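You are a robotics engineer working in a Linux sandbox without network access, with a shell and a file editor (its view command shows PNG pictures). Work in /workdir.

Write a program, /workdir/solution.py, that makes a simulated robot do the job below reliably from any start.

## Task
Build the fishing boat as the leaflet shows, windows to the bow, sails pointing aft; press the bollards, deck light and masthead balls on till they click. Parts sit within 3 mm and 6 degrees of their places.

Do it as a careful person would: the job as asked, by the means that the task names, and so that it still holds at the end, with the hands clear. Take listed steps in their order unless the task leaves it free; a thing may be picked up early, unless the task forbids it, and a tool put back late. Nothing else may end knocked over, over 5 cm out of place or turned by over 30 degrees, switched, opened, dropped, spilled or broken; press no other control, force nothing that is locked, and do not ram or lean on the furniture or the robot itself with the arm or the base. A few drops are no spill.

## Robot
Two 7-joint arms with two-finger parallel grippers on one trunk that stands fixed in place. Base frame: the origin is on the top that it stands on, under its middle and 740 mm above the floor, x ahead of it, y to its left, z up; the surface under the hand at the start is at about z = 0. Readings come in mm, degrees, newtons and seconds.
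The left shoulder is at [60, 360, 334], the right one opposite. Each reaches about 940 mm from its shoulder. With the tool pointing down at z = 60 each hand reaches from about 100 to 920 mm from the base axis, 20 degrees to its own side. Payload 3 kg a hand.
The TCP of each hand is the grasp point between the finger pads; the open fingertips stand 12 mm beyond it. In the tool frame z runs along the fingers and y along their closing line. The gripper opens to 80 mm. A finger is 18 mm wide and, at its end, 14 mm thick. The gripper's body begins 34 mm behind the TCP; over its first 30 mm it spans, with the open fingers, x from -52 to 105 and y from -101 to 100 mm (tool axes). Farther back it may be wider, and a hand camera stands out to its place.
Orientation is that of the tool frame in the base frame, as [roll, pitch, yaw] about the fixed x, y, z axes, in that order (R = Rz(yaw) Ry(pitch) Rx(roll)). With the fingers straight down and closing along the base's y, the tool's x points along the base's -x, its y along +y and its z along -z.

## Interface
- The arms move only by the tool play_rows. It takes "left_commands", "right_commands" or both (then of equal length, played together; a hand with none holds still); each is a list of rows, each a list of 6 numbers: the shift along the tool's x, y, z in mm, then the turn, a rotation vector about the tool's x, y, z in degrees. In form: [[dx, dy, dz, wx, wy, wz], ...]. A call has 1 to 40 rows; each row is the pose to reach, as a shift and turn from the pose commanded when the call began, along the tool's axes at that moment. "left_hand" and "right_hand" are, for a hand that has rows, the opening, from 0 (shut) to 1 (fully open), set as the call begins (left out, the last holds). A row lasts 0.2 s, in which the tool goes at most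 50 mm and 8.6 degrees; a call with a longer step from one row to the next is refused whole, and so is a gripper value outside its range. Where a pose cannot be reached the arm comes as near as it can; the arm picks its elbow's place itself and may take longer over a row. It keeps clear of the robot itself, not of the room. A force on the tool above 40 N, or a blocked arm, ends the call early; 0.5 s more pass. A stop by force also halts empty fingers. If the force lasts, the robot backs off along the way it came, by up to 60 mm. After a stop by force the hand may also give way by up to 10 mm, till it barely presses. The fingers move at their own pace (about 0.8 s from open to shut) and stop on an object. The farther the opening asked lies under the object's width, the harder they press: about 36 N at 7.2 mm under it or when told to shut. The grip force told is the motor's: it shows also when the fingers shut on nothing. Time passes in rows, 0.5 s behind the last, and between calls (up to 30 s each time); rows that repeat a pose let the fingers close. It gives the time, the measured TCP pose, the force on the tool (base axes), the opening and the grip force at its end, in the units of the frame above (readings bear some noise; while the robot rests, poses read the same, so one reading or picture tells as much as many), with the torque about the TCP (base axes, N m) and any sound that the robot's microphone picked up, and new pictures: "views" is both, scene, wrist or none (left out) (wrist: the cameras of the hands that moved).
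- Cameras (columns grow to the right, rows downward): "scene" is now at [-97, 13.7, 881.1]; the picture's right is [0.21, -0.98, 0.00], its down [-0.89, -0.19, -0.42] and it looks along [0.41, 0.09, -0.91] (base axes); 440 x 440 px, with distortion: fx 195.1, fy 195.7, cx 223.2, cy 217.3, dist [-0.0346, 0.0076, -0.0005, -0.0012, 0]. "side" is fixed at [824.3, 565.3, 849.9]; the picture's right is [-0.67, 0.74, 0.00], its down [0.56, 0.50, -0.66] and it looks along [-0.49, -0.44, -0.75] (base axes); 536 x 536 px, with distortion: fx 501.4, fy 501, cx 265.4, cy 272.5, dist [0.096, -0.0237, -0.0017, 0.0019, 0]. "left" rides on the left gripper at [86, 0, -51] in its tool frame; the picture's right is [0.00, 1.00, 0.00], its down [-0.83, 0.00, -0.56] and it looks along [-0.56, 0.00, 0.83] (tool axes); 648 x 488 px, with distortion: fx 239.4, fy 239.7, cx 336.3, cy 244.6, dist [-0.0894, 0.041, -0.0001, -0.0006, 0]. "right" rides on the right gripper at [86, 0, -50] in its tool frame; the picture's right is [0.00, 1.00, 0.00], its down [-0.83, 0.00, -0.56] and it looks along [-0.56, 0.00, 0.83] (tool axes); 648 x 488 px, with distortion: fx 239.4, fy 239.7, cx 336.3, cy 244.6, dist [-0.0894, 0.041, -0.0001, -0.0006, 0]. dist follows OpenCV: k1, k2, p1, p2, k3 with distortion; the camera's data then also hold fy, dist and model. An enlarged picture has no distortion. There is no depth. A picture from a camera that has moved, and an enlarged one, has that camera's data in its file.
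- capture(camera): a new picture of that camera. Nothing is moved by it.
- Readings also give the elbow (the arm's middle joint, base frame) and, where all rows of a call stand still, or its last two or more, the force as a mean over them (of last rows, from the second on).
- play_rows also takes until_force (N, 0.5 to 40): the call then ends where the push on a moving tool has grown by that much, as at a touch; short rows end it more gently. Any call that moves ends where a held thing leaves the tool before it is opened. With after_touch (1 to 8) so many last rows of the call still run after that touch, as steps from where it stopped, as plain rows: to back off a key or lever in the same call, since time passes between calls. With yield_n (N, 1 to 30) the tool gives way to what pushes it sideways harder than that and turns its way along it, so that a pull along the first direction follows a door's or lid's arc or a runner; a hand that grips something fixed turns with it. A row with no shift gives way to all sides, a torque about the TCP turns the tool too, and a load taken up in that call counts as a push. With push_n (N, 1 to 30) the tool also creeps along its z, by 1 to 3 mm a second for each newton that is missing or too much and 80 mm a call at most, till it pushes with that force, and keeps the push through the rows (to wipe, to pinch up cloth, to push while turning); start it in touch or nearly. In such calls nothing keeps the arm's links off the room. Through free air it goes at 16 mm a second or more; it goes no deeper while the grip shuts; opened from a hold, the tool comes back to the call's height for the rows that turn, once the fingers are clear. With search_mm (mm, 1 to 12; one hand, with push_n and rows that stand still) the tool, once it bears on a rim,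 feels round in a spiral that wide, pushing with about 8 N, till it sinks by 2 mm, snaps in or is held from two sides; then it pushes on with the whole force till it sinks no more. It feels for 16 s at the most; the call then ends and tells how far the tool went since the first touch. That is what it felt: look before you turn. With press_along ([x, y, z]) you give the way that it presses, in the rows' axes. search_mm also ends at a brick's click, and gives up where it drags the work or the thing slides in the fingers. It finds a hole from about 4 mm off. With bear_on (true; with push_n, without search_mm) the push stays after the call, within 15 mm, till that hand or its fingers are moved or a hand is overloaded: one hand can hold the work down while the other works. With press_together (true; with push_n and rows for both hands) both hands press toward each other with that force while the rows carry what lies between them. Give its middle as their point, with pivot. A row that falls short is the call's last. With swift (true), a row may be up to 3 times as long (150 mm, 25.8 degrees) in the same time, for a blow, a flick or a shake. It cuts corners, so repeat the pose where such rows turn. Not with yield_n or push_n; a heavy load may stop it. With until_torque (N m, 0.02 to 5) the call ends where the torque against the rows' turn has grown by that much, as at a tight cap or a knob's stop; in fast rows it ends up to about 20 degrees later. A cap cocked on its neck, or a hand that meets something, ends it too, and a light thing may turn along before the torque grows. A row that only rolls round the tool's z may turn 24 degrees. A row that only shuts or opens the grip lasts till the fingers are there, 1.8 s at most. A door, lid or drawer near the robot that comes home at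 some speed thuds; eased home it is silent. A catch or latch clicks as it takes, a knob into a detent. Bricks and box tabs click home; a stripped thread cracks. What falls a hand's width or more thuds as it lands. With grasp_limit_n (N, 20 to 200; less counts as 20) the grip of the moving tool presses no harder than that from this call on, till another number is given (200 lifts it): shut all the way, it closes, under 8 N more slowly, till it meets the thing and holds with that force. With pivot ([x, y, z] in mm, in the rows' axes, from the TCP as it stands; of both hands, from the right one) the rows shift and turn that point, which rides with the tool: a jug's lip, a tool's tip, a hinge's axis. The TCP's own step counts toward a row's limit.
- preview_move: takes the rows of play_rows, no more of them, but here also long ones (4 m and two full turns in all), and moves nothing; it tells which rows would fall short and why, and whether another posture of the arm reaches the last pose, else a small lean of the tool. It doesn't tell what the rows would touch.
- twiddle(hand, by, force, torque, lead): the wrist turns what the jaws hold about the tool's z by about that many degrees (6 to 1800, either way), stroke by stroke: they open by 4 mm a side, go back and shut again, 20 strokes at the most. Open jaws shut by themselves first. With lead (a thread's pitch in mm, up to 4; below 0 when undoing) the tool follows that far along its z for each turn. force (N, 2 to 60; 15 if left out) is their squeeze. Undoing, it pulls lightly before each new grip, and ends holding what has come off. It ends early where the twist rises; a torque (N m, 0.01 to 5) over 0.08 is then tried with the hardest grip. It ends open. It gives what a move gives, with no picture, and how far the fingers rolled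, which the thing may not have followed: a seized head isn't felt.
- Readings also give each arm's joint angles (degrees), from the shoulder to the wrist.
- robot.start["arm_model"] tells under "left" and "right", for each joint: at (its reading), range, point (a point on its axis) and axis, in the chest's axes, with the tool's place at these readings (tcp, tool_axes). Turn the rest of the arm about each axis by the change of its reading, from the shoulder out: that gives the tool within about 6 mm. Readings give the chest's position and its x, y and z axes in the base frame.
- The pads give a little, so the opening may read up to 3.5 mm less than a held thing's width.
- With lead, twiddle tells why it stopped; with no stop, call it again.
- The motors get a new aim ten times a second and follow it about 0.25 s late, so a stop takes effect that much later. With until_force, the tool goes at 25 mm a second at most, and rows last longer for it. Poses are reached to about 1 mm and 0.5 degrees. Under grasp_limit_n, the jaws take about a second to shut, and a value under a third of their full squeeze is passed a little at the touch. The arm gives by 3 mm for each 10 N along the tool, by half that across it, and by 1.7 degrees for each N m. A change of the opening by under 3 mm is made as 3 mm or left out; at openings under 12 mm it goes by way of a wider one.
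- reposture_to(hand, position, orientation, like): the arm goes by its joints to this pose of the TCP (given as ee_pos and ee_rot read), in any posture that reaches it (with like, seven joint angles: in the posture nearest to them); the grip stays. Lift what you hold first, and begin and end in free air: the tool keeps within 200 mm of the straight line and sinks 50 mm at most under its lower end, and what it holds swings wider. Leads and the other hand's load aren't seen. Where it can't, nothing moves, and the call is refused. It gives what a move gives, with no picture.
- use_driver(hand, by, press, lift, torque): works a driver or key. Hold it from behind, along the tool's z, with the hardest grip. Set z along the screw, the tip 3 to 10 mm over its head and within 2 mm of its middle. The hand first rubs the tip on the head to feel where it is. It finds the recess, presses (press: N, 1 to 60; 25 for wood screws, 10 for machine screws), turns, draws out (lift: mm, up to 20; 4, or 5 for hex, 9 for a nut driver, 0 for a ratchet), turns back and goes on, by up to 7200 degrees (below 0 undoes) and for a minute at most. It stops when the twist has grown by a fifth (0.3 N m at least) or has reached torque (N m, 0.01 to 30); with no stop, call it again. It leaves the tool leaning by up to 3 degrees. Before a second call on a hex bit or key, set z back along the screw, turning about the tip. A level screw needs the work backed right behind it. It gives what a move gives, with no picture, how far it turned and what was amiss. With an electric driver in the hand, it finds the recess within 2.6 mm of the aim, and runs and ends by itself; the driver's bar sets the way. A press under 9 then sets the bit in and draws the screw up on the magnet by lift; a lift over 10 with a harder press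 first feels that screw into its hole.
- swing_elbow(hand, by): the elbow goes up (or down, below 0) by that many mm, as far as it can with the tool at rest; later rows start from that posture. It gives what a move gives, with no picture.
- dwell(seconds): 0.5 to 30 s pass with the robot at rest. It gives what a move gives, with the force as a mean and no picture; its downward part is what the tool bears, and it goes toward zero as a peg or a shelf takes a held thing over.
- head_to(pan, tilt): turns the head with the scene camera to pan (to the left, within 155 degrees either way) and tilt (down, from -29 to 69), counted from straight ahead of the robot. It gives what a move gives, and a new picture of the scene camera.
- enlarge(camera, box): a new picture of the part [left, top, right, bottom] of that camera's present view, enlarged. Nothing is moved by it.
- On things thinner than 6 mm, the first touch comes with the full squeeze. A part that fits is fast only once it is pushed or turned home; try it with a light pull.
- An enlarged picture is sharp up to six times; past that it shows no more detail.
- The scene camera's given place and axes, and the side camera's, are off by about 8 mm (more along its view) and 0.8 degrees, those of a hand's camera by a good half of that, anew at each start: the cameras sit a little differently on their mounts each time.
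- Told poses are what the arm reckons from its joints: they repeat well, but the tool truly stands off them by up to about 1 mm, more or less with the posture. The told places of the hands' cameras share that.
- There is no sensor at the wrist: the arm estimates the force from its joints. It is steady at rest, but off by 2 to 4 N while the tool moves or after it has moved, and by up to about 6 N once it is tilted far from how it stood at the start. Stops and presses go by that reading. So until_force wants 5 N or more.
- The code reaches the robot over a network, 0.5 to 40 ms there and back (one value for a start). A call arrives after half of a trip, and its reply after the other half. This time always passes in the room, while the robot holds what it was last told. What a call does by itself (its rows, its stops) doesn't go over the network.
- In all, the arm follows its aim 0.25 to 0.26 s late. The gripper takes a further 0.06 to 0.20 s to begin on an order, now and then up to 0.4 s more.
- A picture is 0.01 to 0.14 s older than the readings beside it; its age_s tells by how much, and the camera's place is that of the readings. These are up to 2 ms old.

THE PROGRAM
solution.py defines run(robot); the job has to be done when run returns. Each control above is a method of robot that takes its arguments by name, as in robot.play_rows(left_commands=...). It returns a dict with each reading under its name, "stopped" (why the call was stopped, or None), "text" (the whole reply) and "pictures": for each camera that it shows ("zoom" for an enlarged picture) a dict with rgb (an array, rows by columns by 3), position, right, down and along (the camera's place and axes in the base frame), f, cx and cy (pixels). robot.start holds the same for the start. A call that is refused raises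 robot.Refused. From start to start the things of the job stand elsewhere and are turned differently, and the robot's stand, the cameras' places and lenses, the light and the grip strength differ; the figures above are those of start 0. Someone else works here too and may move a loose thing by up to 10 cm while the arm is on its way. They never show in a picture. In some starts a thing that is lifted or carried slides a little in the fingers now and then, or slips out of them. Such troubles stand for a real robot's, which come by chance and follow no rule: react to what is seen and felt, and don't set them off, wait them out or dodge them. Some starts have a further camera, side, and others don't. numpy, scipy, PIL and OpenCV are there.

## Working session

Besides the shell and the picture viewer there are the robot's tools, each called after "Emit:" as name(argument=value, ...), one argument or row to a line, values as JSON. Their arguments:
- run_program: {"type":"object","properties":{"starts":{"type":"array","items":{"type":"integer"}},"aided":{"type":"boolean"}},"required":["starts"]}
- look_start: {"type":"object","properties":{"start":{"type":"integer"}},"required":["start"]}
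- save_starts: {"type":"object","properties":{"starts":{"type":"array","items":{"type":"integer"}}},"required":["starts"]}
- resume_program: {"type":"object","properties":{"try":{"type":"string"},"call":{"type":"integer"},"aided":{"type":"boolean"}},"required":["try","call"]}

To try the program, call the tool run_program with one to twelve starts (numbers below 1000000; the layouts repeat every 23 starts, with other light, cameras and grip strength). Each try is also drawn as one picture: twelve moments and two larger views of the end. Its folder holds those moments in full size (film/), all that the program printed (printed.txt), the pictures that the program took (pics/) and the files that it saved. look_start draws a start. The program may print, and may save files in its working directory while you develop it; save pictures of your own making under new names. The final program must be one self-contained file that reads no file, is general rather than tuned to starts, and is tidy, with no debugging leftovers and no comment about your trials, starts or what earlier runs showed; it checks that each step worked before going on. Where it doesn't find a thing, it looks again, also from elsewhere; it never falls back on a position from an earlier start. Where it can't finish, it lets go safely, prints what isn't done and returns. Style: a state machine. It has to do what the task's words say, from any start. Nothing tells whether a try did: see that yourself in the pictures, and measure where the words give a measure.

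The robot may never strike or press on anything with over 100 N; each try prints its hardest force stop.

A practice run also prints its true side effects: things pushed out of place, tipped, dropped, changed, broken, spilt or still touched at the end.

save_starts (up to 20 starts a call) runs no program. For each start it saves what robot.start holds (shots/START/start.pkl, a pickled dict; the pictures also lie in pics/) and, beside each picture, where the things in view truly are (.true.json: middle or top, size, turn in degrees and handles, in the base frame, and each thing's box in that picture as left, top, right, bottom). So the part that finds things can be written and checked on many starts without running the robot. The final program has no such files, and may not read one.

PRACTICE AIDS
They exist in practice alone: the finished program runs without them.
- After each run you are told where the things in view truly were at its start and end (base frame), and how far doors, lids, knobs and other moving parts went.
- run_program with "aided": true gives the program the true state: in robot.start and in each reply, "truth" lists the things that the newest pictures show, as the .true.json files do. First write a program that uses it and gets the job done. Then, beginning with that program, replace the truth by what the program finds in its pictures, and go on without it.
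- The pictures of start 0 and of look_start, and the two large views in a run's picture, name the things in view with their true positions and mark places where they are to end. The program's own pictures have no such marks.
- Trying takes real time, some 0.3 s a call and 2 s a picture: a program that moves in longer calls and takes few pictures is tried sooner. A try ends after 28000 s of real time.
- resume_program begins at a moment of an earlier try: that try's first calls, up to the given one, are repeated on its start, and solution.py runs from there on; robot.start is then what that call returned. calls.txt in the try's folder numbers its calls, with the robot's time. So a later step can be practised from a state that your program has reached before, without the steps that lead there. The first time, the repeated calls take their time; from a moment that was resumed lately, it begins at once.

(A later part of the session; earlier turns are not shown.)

```bash
cd /workdir && ls && wc -l src/*.py && cat dev/opt.py && python3 dev/lint.py && diff -r src bak/src_20 && echo same
```

```text
bak
build.py
dev
mont.py
pics
runs
shots
solution.py
src
start0
v
    99 src/a_geometry.py
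   151 src/b_shapes.py
   255 src/c_vision.py
   219 src/d_kit.py
   173 src/e_arm.py
   261 src/f_world.py
   441 src/g_plan.py
   235 src/h_hand.py
    21 src/head.py
   598 src/i_scout.py
   581 src/j_builder.py
  3034 total
OPT['stop']=None
ATTEMPTS=30
OPT['drops']=[['winch drum','teal fish load','orange fish load','deckhouse','deckhouse'],['smokestack','wheelhouse','cabin roof','cabin roof','deck light'],['fore mast','aft mast','mast collar','orange sail','white sail','orange sail','white sail']]
OPT['lift']=0.3
OPT['seed']=6
unused top []
same
```

```bash
cd /workdir && cat src/j_builder.py
```

```text
# ---------------------------------------------------------------- the job

MID_LOOK = 35.0         # an empty hand takes a second look this high over its grip
LAST_LOOK = 3.0         # a held part gets a last look this high over its peg
TRIAL_PRESS, GENTLE_PRESS, FIRM_PRESS = 9.0, 15.0, 29.0     # N: on a rim, against rubbing, and to make a part click
# Where to feel for a peg, from its measured place: along the camera's view, where that is least sure, and across.
FEELERS = ((0, 0), (1.7, 0), (-1.7, 0), (0, 1.7), (0, -1.7), (3.4, 0), (-3.4, 0), (0, 0))
TOLERANCES = (2.5, 3.5, 5.0)    # how proud (mm), how turned and how tipped (degrees) a fitted part may look
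ATTEMPTS = 40           # how often one step may look round, plan or recover


class State(enum.Enum):
    LOOK_ROUND = enum.auto()
    CALIBRATE = enum.auto()
    SEARCH = enum.auto()
    SURVEY = enum.auto()
    MAKE_ROOM = enum.auto()
    PLAN = enum.auto()
    APPROACH = enum.auto()
    TAKE = enum.auto()
    CARRY = enum.auto()
    SET_ASIDE = enum.auto()
    SIGHT = enum.auto()
    AIM = enum.auto()
    SET_ON = enum.auto()
    PRESS = enum.auto()
    LIFT_OFF = enum.auto()
    LET_GO = enum.auto()
    PUSH_HOME = enum.auto()
    CHECK = enum.auto()
    RECOVER = enum.auto()
    PUT_DOWN = enum.auto()
    GIVE_UP = enum.auto()
    FINISH = enum.auto()
    DONE = enum.auto()


class Builder:
    """The state machine. Each state is a method that returns the next state."""

    def __init__(self, robot):
        self.world = World(robot.start)
        self.hands = {arm: Hand(robot, self.world, arm) for arm in self.world.arms}
        self.planner = Planner(self.world)
        self.scout = Scout(robot, self.world)
        self.scout.measure_table(self.scout.head_view(robot.start["pictures"]["scene"]), 250)
        self.uncalibrated = list(self.hands.values())
        self.todo = list(STEPS)
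        self.put_off = set()        # the steps that there is no way to do till something else has been cleared away
        self.cramped = None         # the parts to be set aside ahead of their turn, with the tries left for each
        self.berth = None           # where the hull goes to make room for one of them; it is moved only once
        self.attempts = Counter()   # at each step, since the last one was done
        self.rounds = 0             # how often the head has looked round
        self.feelers = []           # the offsets that are left to try for its peg
        self.setbacks = 0           # how often the held part's way had to be planned anew
        self.rejected = False       # the step's part is on the boat, but has to be taken and set on again
        self.pushes = 0             # how often the fingertips have pressed on it
        self.felt = False           # they have felt how high it stands
        self.trouble = None         # the latest thing that went wrong
        self.hints = []             # where lost parts may well be: (point, how far round it)
        self.overview = None        # the head's picture of the table
        self.unconfirmed = []       # what the head has found there, and a hand's camera is still to look at
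        self.transfer = None        # the plan for the part in work
        self.hand = None            # the hand that carries it out
        self.views = []             # close views of the part before it is gripped
        self.seat = None            # where the part is to end, as last measured

    def run(self, state=State.LOOK_ROUND):
        while state is not State.DONE:
            if state in (State.LOOK_ROUND, State.PLAN, State.RECOVER):
                self.attempts[self.step] += 1
                state = state if self.attempts[self.step] <= ATTEMPTS else State.GIVE_UP
            try:
                state = getattr(self, state.name.lower())()
            except (Trouble, ArithmeticError, LookupError, ValueError) as trouble:
                self.trouble, state = trouble, State.RECOVER

    @property
    def step(self):
        """The leaflet's next step, passing over those that are put off and those that build on them."""
        free = (step for k, step in enumerate(self.todo) if step not in self.put_off
                and all(math.dist(step.seat[:2], under.seat[:2]) > 25 for under in self.todo[:k]))
        return next(free, self.todo[0])

    @property
    def part(self):
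        return self.transfer.part

    @property
    def target(self):
        return self.transfer.targets.poses[self.transfer.place.index]

    def can_rest(self, hand, rest):
        return hand.stands_at(rest) or self.world.arm_room(hand.arm, rest, hand.arm.spheres, [hand.load])[0] > -LEEWAY

    def park(self, hand, rests=None):
        for rest in self.planner.rests(hand.arm) if rests is None else rests:
            if self.can_rest(hand, rest):
                return hand.travel(rest)
        raise Blocked(f"no place to park the {hand.name} arm")

    def go(self, reach, idle):
        """Parks the other arm and travels to the reach, which is not tried again if that fails."""
        hand, other = self.hands[reach.arm], self.hands[self.world.other(reach.arm)]
        try:
            if not self.can_rest(other, idle):
                self.park(hand)
            self.park(other, [idle])
            hand.travel(reach.posture)
        except Blocked:
            self.world.refused[reach.arm].append(reach.posture)
            raise
        return hand

    def go_best(self, find_reach, hands=None):
        """Sends the hand with the cheapest reach there; returns that hand, or None if neither has a reach."""
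        options = []
        for hand in hands or [hand for hand in self.hands.values() if not hand.load]:
            for idle in self.planner.idles(hand.arm):
                reach = find_reach(hand.arm, idle)
                if reach:
                    options.append((reach.cost + self.planner.parking(hand.arm, idle), reach, idle))
                    break
        return self.go(*min(options, key=lambda option: option[0])[1:]) if options else None

    def go_and_look(self, point, distance, hands=None, **how):
        return self.go_best(lambda arm, idle: self.planner.viewpoint(arm, point, distance, idle=idle, **how), hands)

    def look_round(self):
        """With the arms out of the way, in another place each time, the head finds the hull, rack and leaflet."""
        self.rounds += 1
        for hand in self.hands.values():
            self.park(hand, np.roll(self.planner.rests(hand.arm), 3 - 3 * self.rounds, 0))
        self.overview = self.scout.head_zoom()
        if not self.scout.find_furniture(self.overview):
            raise Trouble("the hull, the rack or the leaflet is not to be seen")
        self.scout.measure_table(self.overview, 250)
        self.world.unknown = min(self.world.unknown, 110.0)
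        self.unconfirmed = [self.world.rack]
        return State.CALIBRATE if self.uncalibrated else State.SEARCH

    def calibrate(self):
        """One hand learns how its camera sits, from three views of the hull."""
        hand, hull = self.uncalibrated[0], self.world.hull.pose
        middle = carry(hull, DECK * UP)
        hull_views, finger_views = [], []
        for side in ((-1, 0), (0.4, -hand.arm.side), (0.4, hand.arm.side)):
            if self.go_and_look(middle, 240, [hand], slants=(20, 10), side=side, skip=[self.world.hull]):
                hull_views.append(self.scout.wide(hand))
                finger_views.append(hand.look(hand.pose[:3, 3], 62))
        hull = calibrate(hand, hull, hull_views, finger_views) if len(hull_views) > 1 else None
        if hull is None:
            raise Trouble(f"the {hand.name} camera's pictures of the hull don't agree")
        if len(self.uncalibrated) == len(self.hands):
            self.scout.realign(self.overview, hull)
        self.uncalibrated.remove(hand)
        self.scout.scan(hand)
        if self.uncalibrated:
            return State.CALIBRATE
        self.scout.note_bare(self.overview)
        return State.SEARCH

    def next_target(self):
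        """The point of the table where a missing part is likeliest to be."""
        spots = [(point, 25.0) for point, radius in self.scout.spots(self.overview) if radius < 65 and not self.hints]
        target = self.scout.next_target([*self.hints, *spots, (self.world.hull.pose[:3, 3], 300.0)])
        if target is None:
            self.scout.start_over()
            self.scout.tumbled |= {part.kind for part in self.world.parts.values() if part.pose is None}
            self.attempts[self.step] += ATTEMPTS // 4
            raise Trouble("a part is nowhere to be seen")
        return target

    def search(self):
        """Looks at one more piece of the table, till the rack has been seen from near by and every part is found."""
        if self.world.complete and not self.unconfirmed:
            if self.world.unknown:
                self.scout.map_clutter()
            self.hints = []
            return State.SURVEY if self.cramped is None else State.PLAN
        hand = self.go_and_look(self.unconfirmed.pop().pose[:3, 3] if self.unconfirmed else self.next_target(), 350)
        if hand and not self.scout.scan(hand):
            return State.LOOK_ROUND
        return State.SEARCH

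    def miss(self, part, point, reach):
        """Notes that a part has to be looked for round a point."""
        part.local = part.parent = None
        self.rejected, self.pushes, self.felt = False, 0, False
        self.scout.lost |= {step for step in self.todo if self.world.parts[step] is part}
        self.hints.append((point, reach))
        self.scout.start_over()
        return State.SEARCH

    def survey(self):
        """Finds the parts that the growing boat would box in, and whether the hull shuts one of them in already."""
        planner, parts, bare = self.planner, self.world.parts, self.scout.cells[self.scout.bare]
        steps = [step for step in self.todo if planner.boxed_in(self.todo, step, bare)]
        self.cramped = {parts[step]: 4 for step in steps}
        for step in steps if self.berth is None else ():
            if planner.stuck(self.todo, step, bare):
                self.berth = planner.better_berth(self.todo, parts[step], bare)
                return State.PLAN if self.berth is None else State.MAKE_ROOM
        return State.PLAN

    def make_room(self):
        """Slides the hull a little over the table, holding it by the rim of its hold."""
        hull, berth = self.world.hull, self.berth
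        planned, self.cramped, self.berth = hull.pose, None, None
        hand = self.go_best(self.planner.rim_grip)
        if hand:
            hand.release(RIM_OPENING)
            if not self.scout.scan(hand):
                return State.LOOK_ROUND
            hand.dive()
            if not hand.glide(hull.pose @ inverse(planned) @ raised(hand.pose, -APPROACH), 5, until_force=10):
                raise Blocked("the fingers didn't get round the rim of the hold")
            hand.play(STANDSTILL, 0)
            grip = inverse(hull.pose) @ hand.pose
            hand.glide(berth @ grip, 2, until_force=20)
            moved = hand.pose @ inverse(grip)
            hull.put(frame(moved[:3, 3] * [1, 1, 0], yaw_of(moved)))
            hull.evidence, self.unconfirmed = 0.0, [hull]
            hand.release(RIM_OPENING)
            hand.withdraw()
        self.berth = berth
        return State.SEARCH

    def next_transfer(self):
        """What brings the job on: saving a part from being boxed in, the step itself, or making the step possible."""
        planner, parts, bare = self.planner, self.world.parts, self.scout.cells[self.scout.bare]
        for step in self.todo[1:]:
            transfer = self.cramped.get(parts[step]) and planner.staging(self.todo, step, bare)
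            if transfer:
                self.cramped[parts[step]] -= 1
                return transfer
        part = parts[self.step]
        neighbours = [step for step in self.todo if parts[step].parent is None and parts[step] is not part
                      and gap(parts[step].pose, part.pose) < 150]
        clearings = filter(None, (planner.staging(self.todo, step, bare, twice=False) for step in neighbours))
        return (planner.fitting(self.step) or (part.parent is None and planner.staging(self.todo, self.step, bare))
                or min(clearings, key=lambda way: way.cost + gap(way.part.pose, part.pose) / 4, default=None))

    def plan(self):
        if self.hand and self.hand.load:
            self.transfer.place = None
            self.setbacks += 1
            return State.CARRY
        if not self.world.complete:
            return State.SEARCH
        if self.world.parts[self.step].parent is self.world.hull and not self.rejected:
            return State.CHECK
        self.transfer = self.next_transfer()
        if not self.transfer:
            step = self.step
            if not any(self.world.refused.values()):
                self.put_off.add(step)
            self.world.forget_refusals()
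            self.attempts[step] += ATTEMPTS // 5
            raise Trouble(f"no way to bring the {step.name} to its place")
        self.hand = self.hands[self.transfer.pick.arm]
        return State.APPROACH

    def approach(self):
        """Goes to where the part is expected, and makes sure that it still lies there."""
        hand, part, transfer, hold = self.hand, self.part, self.transfer, self.transfer.hold
        planned = transfer.pick.pose @ inverse(hold["stance"])
        self.go(transfer.pick, transfer.idle)
        hand.release(hold["opening"])
        if not self.scout.scan(hand):
            return State.LOOK_ROUND
        if part.pose is not None and gap(part.pose, planned) > 15:
            return State.SEARCH
        view = part.pose is not None and self.scout.find_again(hand, part)
        if not view:
            return self.miss(part, planned[:3, 3], 100.0)
        found = aligned(part.kind, part.pose, planned)
        room = self.planner.hand_room((found @ hold["stance"])[None], APPROACH, hold["opening"], [part],
                                      lean=hold["lean"])[0]
        if gap(found, planned) > 6 or angle(found, planned) > 8 or room <= -LEEWAY:
            return State.SEARCH
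        part.put(found, part.parent)
        self.views = [view]
        return State.TAKE

    def take(self):
        """Comes down round the part in two stages, measuring it at each, then grips and lifts it."""
        hand, part, hold = self.hand, self.part, self.transfer.hold
        pose, parent, top = part.pose, part.parent, hand.pose[2, 3]
        hand.dive(hold["lean"])
        for height, pace in ((MID_LOOK, 12), (0.0, 5)):
            if not hand.glide(raised(pose @ hold["stance"], height, hold["lean"]), pace, until_force=10):
                self.world.refused[hand.arm].append(self.transfer.pick.posture)
                raise Blocked("the fingers didn't get round the part")
            self.views.append(self.scout.close_view(hand, part))
            pose = self.scout.triangulate(self.views, part, pose)
            if pose is None:
                raise Trouble("the part is not where it was")
        if not hand.grasp(part, pose, hold):
            hand.release(hold["opening"])
            self.world.refused[hand.arm].append(self.transfer.pick.posture)
            raise Trouble("the grip missed the part")
        if not hand.withdraw(**({"until_force": 14} if parent else {})) and parent:
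            hand.way_out = top
            hand.glide(pose @ hand.grip, 5, until_force=10)
            hand.let_go(hold["opening"], pose, parent)
            if part.kind.clicks:        # it is fast after all
                return self.tick_off()
            raise Blocked("the part didn't come free")
        self.setbacks = 0
        return State.CARRY

    def replan_place(self, choices):
        """Finds a new way to put the part down as it sits in the fingers, or else lets the table undo its sag."""
        hand, transfer = self.hand, self.transfer
        idles = [transfer.idle, *self.planner.idles(hand.arm)]
        for grip, targets in [*((hand.grip, targets) for targets in choices), (hand.first_grip, self.free_spots())]:
            transfer.hold["grip"] = grip
            for drop, idle in itertools.product((0, 2, 4, 8, 12) if targets.aside else (0, 2, 4), idles):
                place = self.planner.placing(hand.arm, self.part, transfer.hold, targets.raised(drop), idle)
                if place:
                    hand.grip, transfer.targets, transfer.place, transfer.idle = grip, targets.raised(drop), place, idle
                    return
        self.world.forget_refusals()
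        raise Blocked("no way to put the part down")

    def free_spots(self):
        return self.planner.free_spots(self.part, self.scout.cells[self.scout.bare])

    def carry(self):
        """Brings the held part over its target, and looks how it sits in the fingers.

        A part that has twice failed to go on is rather set aside, to be gripped anew.
        """
        transfer = self.transfer
        if transfer.place is None:
            seats, spots = self.planner.seats(self.step), self.free_spots()
            anew = self.setbacks > 1 and not self.step.racked
            self.replan_place([spots] if transfer.targets.aside else [spots, seats] if anew else [seats, spots])
        self.go(transfer.place, transfer.idle)
        if transfer.targets.aside and self.setbacks:
            return State.SET_ASIDE
        self.scout.measure_grip(self.hand)
        if self.has_slid():
            return State.PLAN
        self.feelers = list(FEELERS)
        return State.SET_ASIDE if transfer.targets.aside else State.SIGHT

    def has_slid(self):
        """Whether the part sits so differently in the fingers that the plan no longer holds."""
        transfer, grip, index = self.transfer, self.hand.grip, self.transfer.place.index
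        room = self.planner.hand_room(transfer.targets.poses[[index]] @ grip, transfer.targets.heights[index],
                                      transfer.hold["width"] + RELEASE_PLAY, [self.part])[0]
        return room <= -LEEWAY or gap(transfer.hold["grip"], grip) > 6 or angle(transfer.hold["grip"], grip) > 7

    def set_aside(self):
        """Lowers the part on to the table, to take it anew from there."""
        hand, part, transfer = self.hand, self.part, self.transfer
        hand.dive()
        hand.glide(shifted(self.target, 7 * UP) @ hand.grip, 5, until_force=8)
        hand.glide(shifted(self.target, -1 * UP) @ hand.grip, 1.5, until_force=6)
        if gap(part.pose, self.target) > 6:
            raise Trouble("something lies where the part was to be set down")
        hand.let_go(transfer.hold["width"] + RELEASE_PLAY, transfer.targets.rests[transfer.place.index])
        if lean_of(part.pose) > 45:
            self.scout.tumbled.add(part.kind)
        self.cramped.pop(part, None)
        return State.PLAN

    def sight(self):
        """Measures the seat from above. The hand draws back from a masthead, which the held part would hide."""
        hand = self.hand
        if self.step.on in (FORE_MAST, AFT_MAST):
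            hand.glide(shifted(hand.pose, 25 * np.cross(hand.pose[:3, 1], UP)), 10, until_force=10)
        wide = self.scout.wide(hand)
        if self.scout.track(wide, self.world.hull) is False:
            return State.LOOK_ROUND
        self.seat = self.scout.measure_seat(hand, self.step, wide)
        if self.step.kind.swivels:
            self.seat = self.seat @ frame(yaw=50 * round(yaw_of(inverse(self.seat) @ self.target) / 50))
        hand.dive()
        return State.AIM

    def seated_tool(self, height):
        """The tool's pose with the held part that high over its seat."""
        return aligned(self.part.kind, self.seat, self.part.pose) @ frame(height * UP) @ self.hand.grip

    def height(self):
        """How high the held part is over its seat."""
        return (inverse(self.seat) @ self.part.pose)[2, 3]

    def last_height(self):
        """How high over its seat the held part is to be let go."""
        return max(self.target[2, 3] - self.seat[2, 3], 0) + 0.6

    def aim(self):
        """Brings the held part close over its peg, looking again at how it sits in the fingers."""
        hand, across = self.hand, self.hand.pose[:3, 1]
        feeler = np.dot(self.feelers.pop(0), [np.cross(across, UP), across])
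        for _ in range(3):
            if not hand.glide(shifted(self.seated_tool(self.step.slide + LAST_LOOK), feeler), 8, until_force=14):
                self.world.refused[hand.arm].append(self.transfer.place.posture)
                raise Blocked(f"something is in the way over the {self.step.name}'s place")
            self.scout.measure_grip(hand)
            if self.has_slid():
                hand.withdraw()
                return State.PLAN
            aimed = shifted(self.seated_tool(self.height()), feeler)
            if gap(hand.pose, aimed) < 0.7 and angle(hand.pose, aimed) < 1.5:
                break
        hand.tare()
        return State.PRESS if self.step.kind.clicks else State.SET_ON

    def sink(self, height, pace):
        """Goes down along the peg till the held part is that high over its seat, or meets something."""
        self.hand.glide(shifted(self.hand.pose, (height - self.height()) * self.seat[:3, 2]), pace, until_force=7)

    def bear_down(self, force, travel):
        """Presses on the held part, and looks whether it has given way in the fingers instead."""
        self.hand.press(force, travel)
        if not self.hand.clicked:
            self.scout.measure_grip(self.hand, pressed=True)

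    def lower(self, height, pace):
        """Brings the held part down to that height, pressing gently where it rubs; tells whether it got there."""
        for _ in range(4):
            self.sink(height, pace)
            stop = self.height()
            if stop > height + 1:
                self.bear_down(GENTLE_PRESS, min(stop - height, 5))
            if self.height() < height + 1 or self.height() > stop - 3:
                break
        return self.height() < height + 2.5

    def set_on(self):
        """Slides the part down its peg, slowly at first."""
        end = self.last_height()
        if self.lower(max(self.step.slide - 4.5, end), 1.5) and (self.lower(end, 2.5) or self.height() < end + 10):
            return State.LET_GO
        return State.LIFT_OFF

    def press(self):
        """Presses the held part on: lightly till it is past the rim of its peg, and only then firmly."""
        self.sink(self.last_height() + 1, 1.5)
        for force, depth in ((TRIAL_PRESS if self.feelers else FIRM_PRESS, 2.5), (FIRM_PRESS, 4)):
            self.bear_down(force, self.height() + 0.6)
            if self.hand.clicked:
                break
            if self.height() > self.step.slide - depth:
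                return State.LIFT_OFF
        return State.LET_GO

    def lift_off(self):
        """The part has met the rim of its peg: lifts it, to try a little to the side."""
        self.hand.withdraw()
        if not self.feelers:
            raise Trouble(f"the {self.step.name} doesn't go on")
        return State.SIGHT

    def let_go(self):
        seat = aligned(self.part.kind, self.seat, self.world.hull.pose)
        self.rejected, self.pushes, self.felt = False, 0, False
        self.hand.let_go(self.transfer.hold["width"] + RELEASE_PLAY, seat, self.world.hull)
        return State.CHECK

    def push_home(self):
        """Presses the part on with the shut fingertips, which also feel how high it stands."""
        part = self.part
        self.pushes += 1
        hand = self.go_best(lambda arm, idle: self.planner.prod(arm, part, idle))
        if hand:
            self.hand = hand
            hand.release(0)
            self.scout.track(self.scout.wide(hand), self.world.hull)
            hand.dive()
            hand.clicked = False
            top, tip = part.shape.high * UP, FINGERTIP * UP
            hand.grope(shifted(hand.pose, carry(part.pose, top + 5 * UP) - carry(hand.pose, tip)), 5, 8)
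            hand.tare()
            hand.press(FIRM_PRESS if part.kind.clicks else GENTLE_PRESS, 12 + max(self.faults()[0], 0))
            if part.kind.clicks:
                part.put(shifted(part.pose, (carry(hand.pose, tip) - carry(part.pose, top)) * UP), self.world.hull)
                self.felt = True
            hand.withdraw()
        return State.CHECK

    def faults(self):
        """How far the step's part stands proud of its seat, and by how much it is turned and tipped."""
        local, period = self.part.local, self.part.kind.period
        return np.array([local[2, 3] - self.step.seat[2], period and abs(wrap(yaw_of(local), period)), lean_of(local)])

    def look_from_abeam(self, part, distance):
        """Takes a free hand to see a part on the boat from the side, a sail from half aft; the view, or None."""
        hull = self.world.hull.pose
        side = hull[:2, 1] * np.sign(part.local[1, 3].round(-1) or -hull[:2, 1] @ hull[:2, 3])
        side = side - part.kind.swivels * part.pose[:2, 0]
        hand = self.go_and_look(carry(part.pose, part.shape.middle), distance, slants=(40, 30, 50, 20), side=side,
                                skip=[part])
        if hand:
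            self.scout.track(self.scout.wide(hand), self.world.hull)
            return self.scout.close_view(hand, part, 14)
        return None

    def inspect(self):
        """Measures the part on the boat, from a second side if one picture leaves doubt; tells whether it is there."""
        step, part, kind = self.step, self.part, self.step.kind
        views = [self.scout.close_view(self.hand, part, 14)]
        if not kind.swivels:
            sighting = self.scout.measure_fitted(views, step, self.world.seat(step))
            plain = sighting.credible and (not kind.tokens or facing(views, kind, part.pose) > 0.3)
            if (kind.clicks and sighting.cover > 0.4) or (plain and (self.faults() <= TOLERANCES).all()):
                return True
        view = self.look_from_abeam(part, 200)
        sighting = self.scout.measure_fitted([*views, view] if view else views, step, self.world.seat(step))
        return sighting.cover > 0.25 and (kind.clicks or sighting.share > 0.3)

    def check(self):
        """A part is in place once it has clicked, or is seen or felt there. Else it is pressed, retaken or sought."""
        step, part = self.step, self.part
        if not (step.kind.clicks and self.hand.clicked):
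            if not (self.faults()[0] > -3.5 if self.felt else self.inspect()):
                return self.miss(part, part.pose[:3, 3], 150.0)
            proud, turned, tipped = self.faults() > TOLERANCES
            if self.pushes < 2 and (proud or tipped or step.kind.clicks):
                return State.PUSH_HOME
            if turned or tipped or step.kind.clicks or self.faults()[0] > 5:
                self.rejected = True
                return State.PLAN
        return self.tick_off()

    def tick_off(self):
        self.part.local = frame(self.step.seat, yaw_of(self.part.local))
        self.todo.remove(self.step)
        self.attempts, self.put_off, self.rejected = Counter(), set(), False
        self.world.forget_refusals()
        return State.PLAN if self.todo else State.FINISH

    def recover(self):
        """Gets the hands into free air, notes a part that has slipped, and picks the job up from what is known."""
        hand = self.hand
        if isinstance(self.trouble, Slipped) and hand.load:
            self.scout.tumbled.add(self.part.kind)
            if hand.still_holds():
                return State.PUT_DOWN
            hand.load = None
            self.miss(self.part, hand.pose[:3, 3], 80.0)
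        for hand in self.hands.values():
            hand.withdraw()
        return State.LOOK_ROUND if self.uncalibrated else State.SEARCH

    def put_down(self):
        """Lowers the held part till it touches, however it hangs: over a free spot, unless it is low down already."""
        hand, part = self.hand, self.part
        if hand.way_out == -np.inf:
            with contextlib.suppress(Blocked):
                self.replan_place([self.free_spots()])
                self.go(self.transfer.place, self.transfer.idle)
            hand.dive()
        hand.grope(shifted(hand.pose, -hand.pose[2, 3] * UP), 3, 8)
        hand.let_go(self.transfer.hold["width"] + PICK_PLAY, part.pose)
        return self.miss(part, hand.pose[:3, 3], 80.0)

    def give_up(self):
        """Puts down what is held, and tells what is not done."""
        with contextlib.suppress(Trouble):
            self.recover()
            if self.hand and self.hand.load:
                self.put_down()
        print(f"Not done: {', '.join(step.name for step in self.todo)} ({self.trouble}).")
        return State.FINISH

    def finish(self):
        for hand in self.hands.values():
            with contextlib.suppress(Trouble):
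                self.park(hand)
        return State.DONE


def run(robot):
    Builder(robot).run()
```

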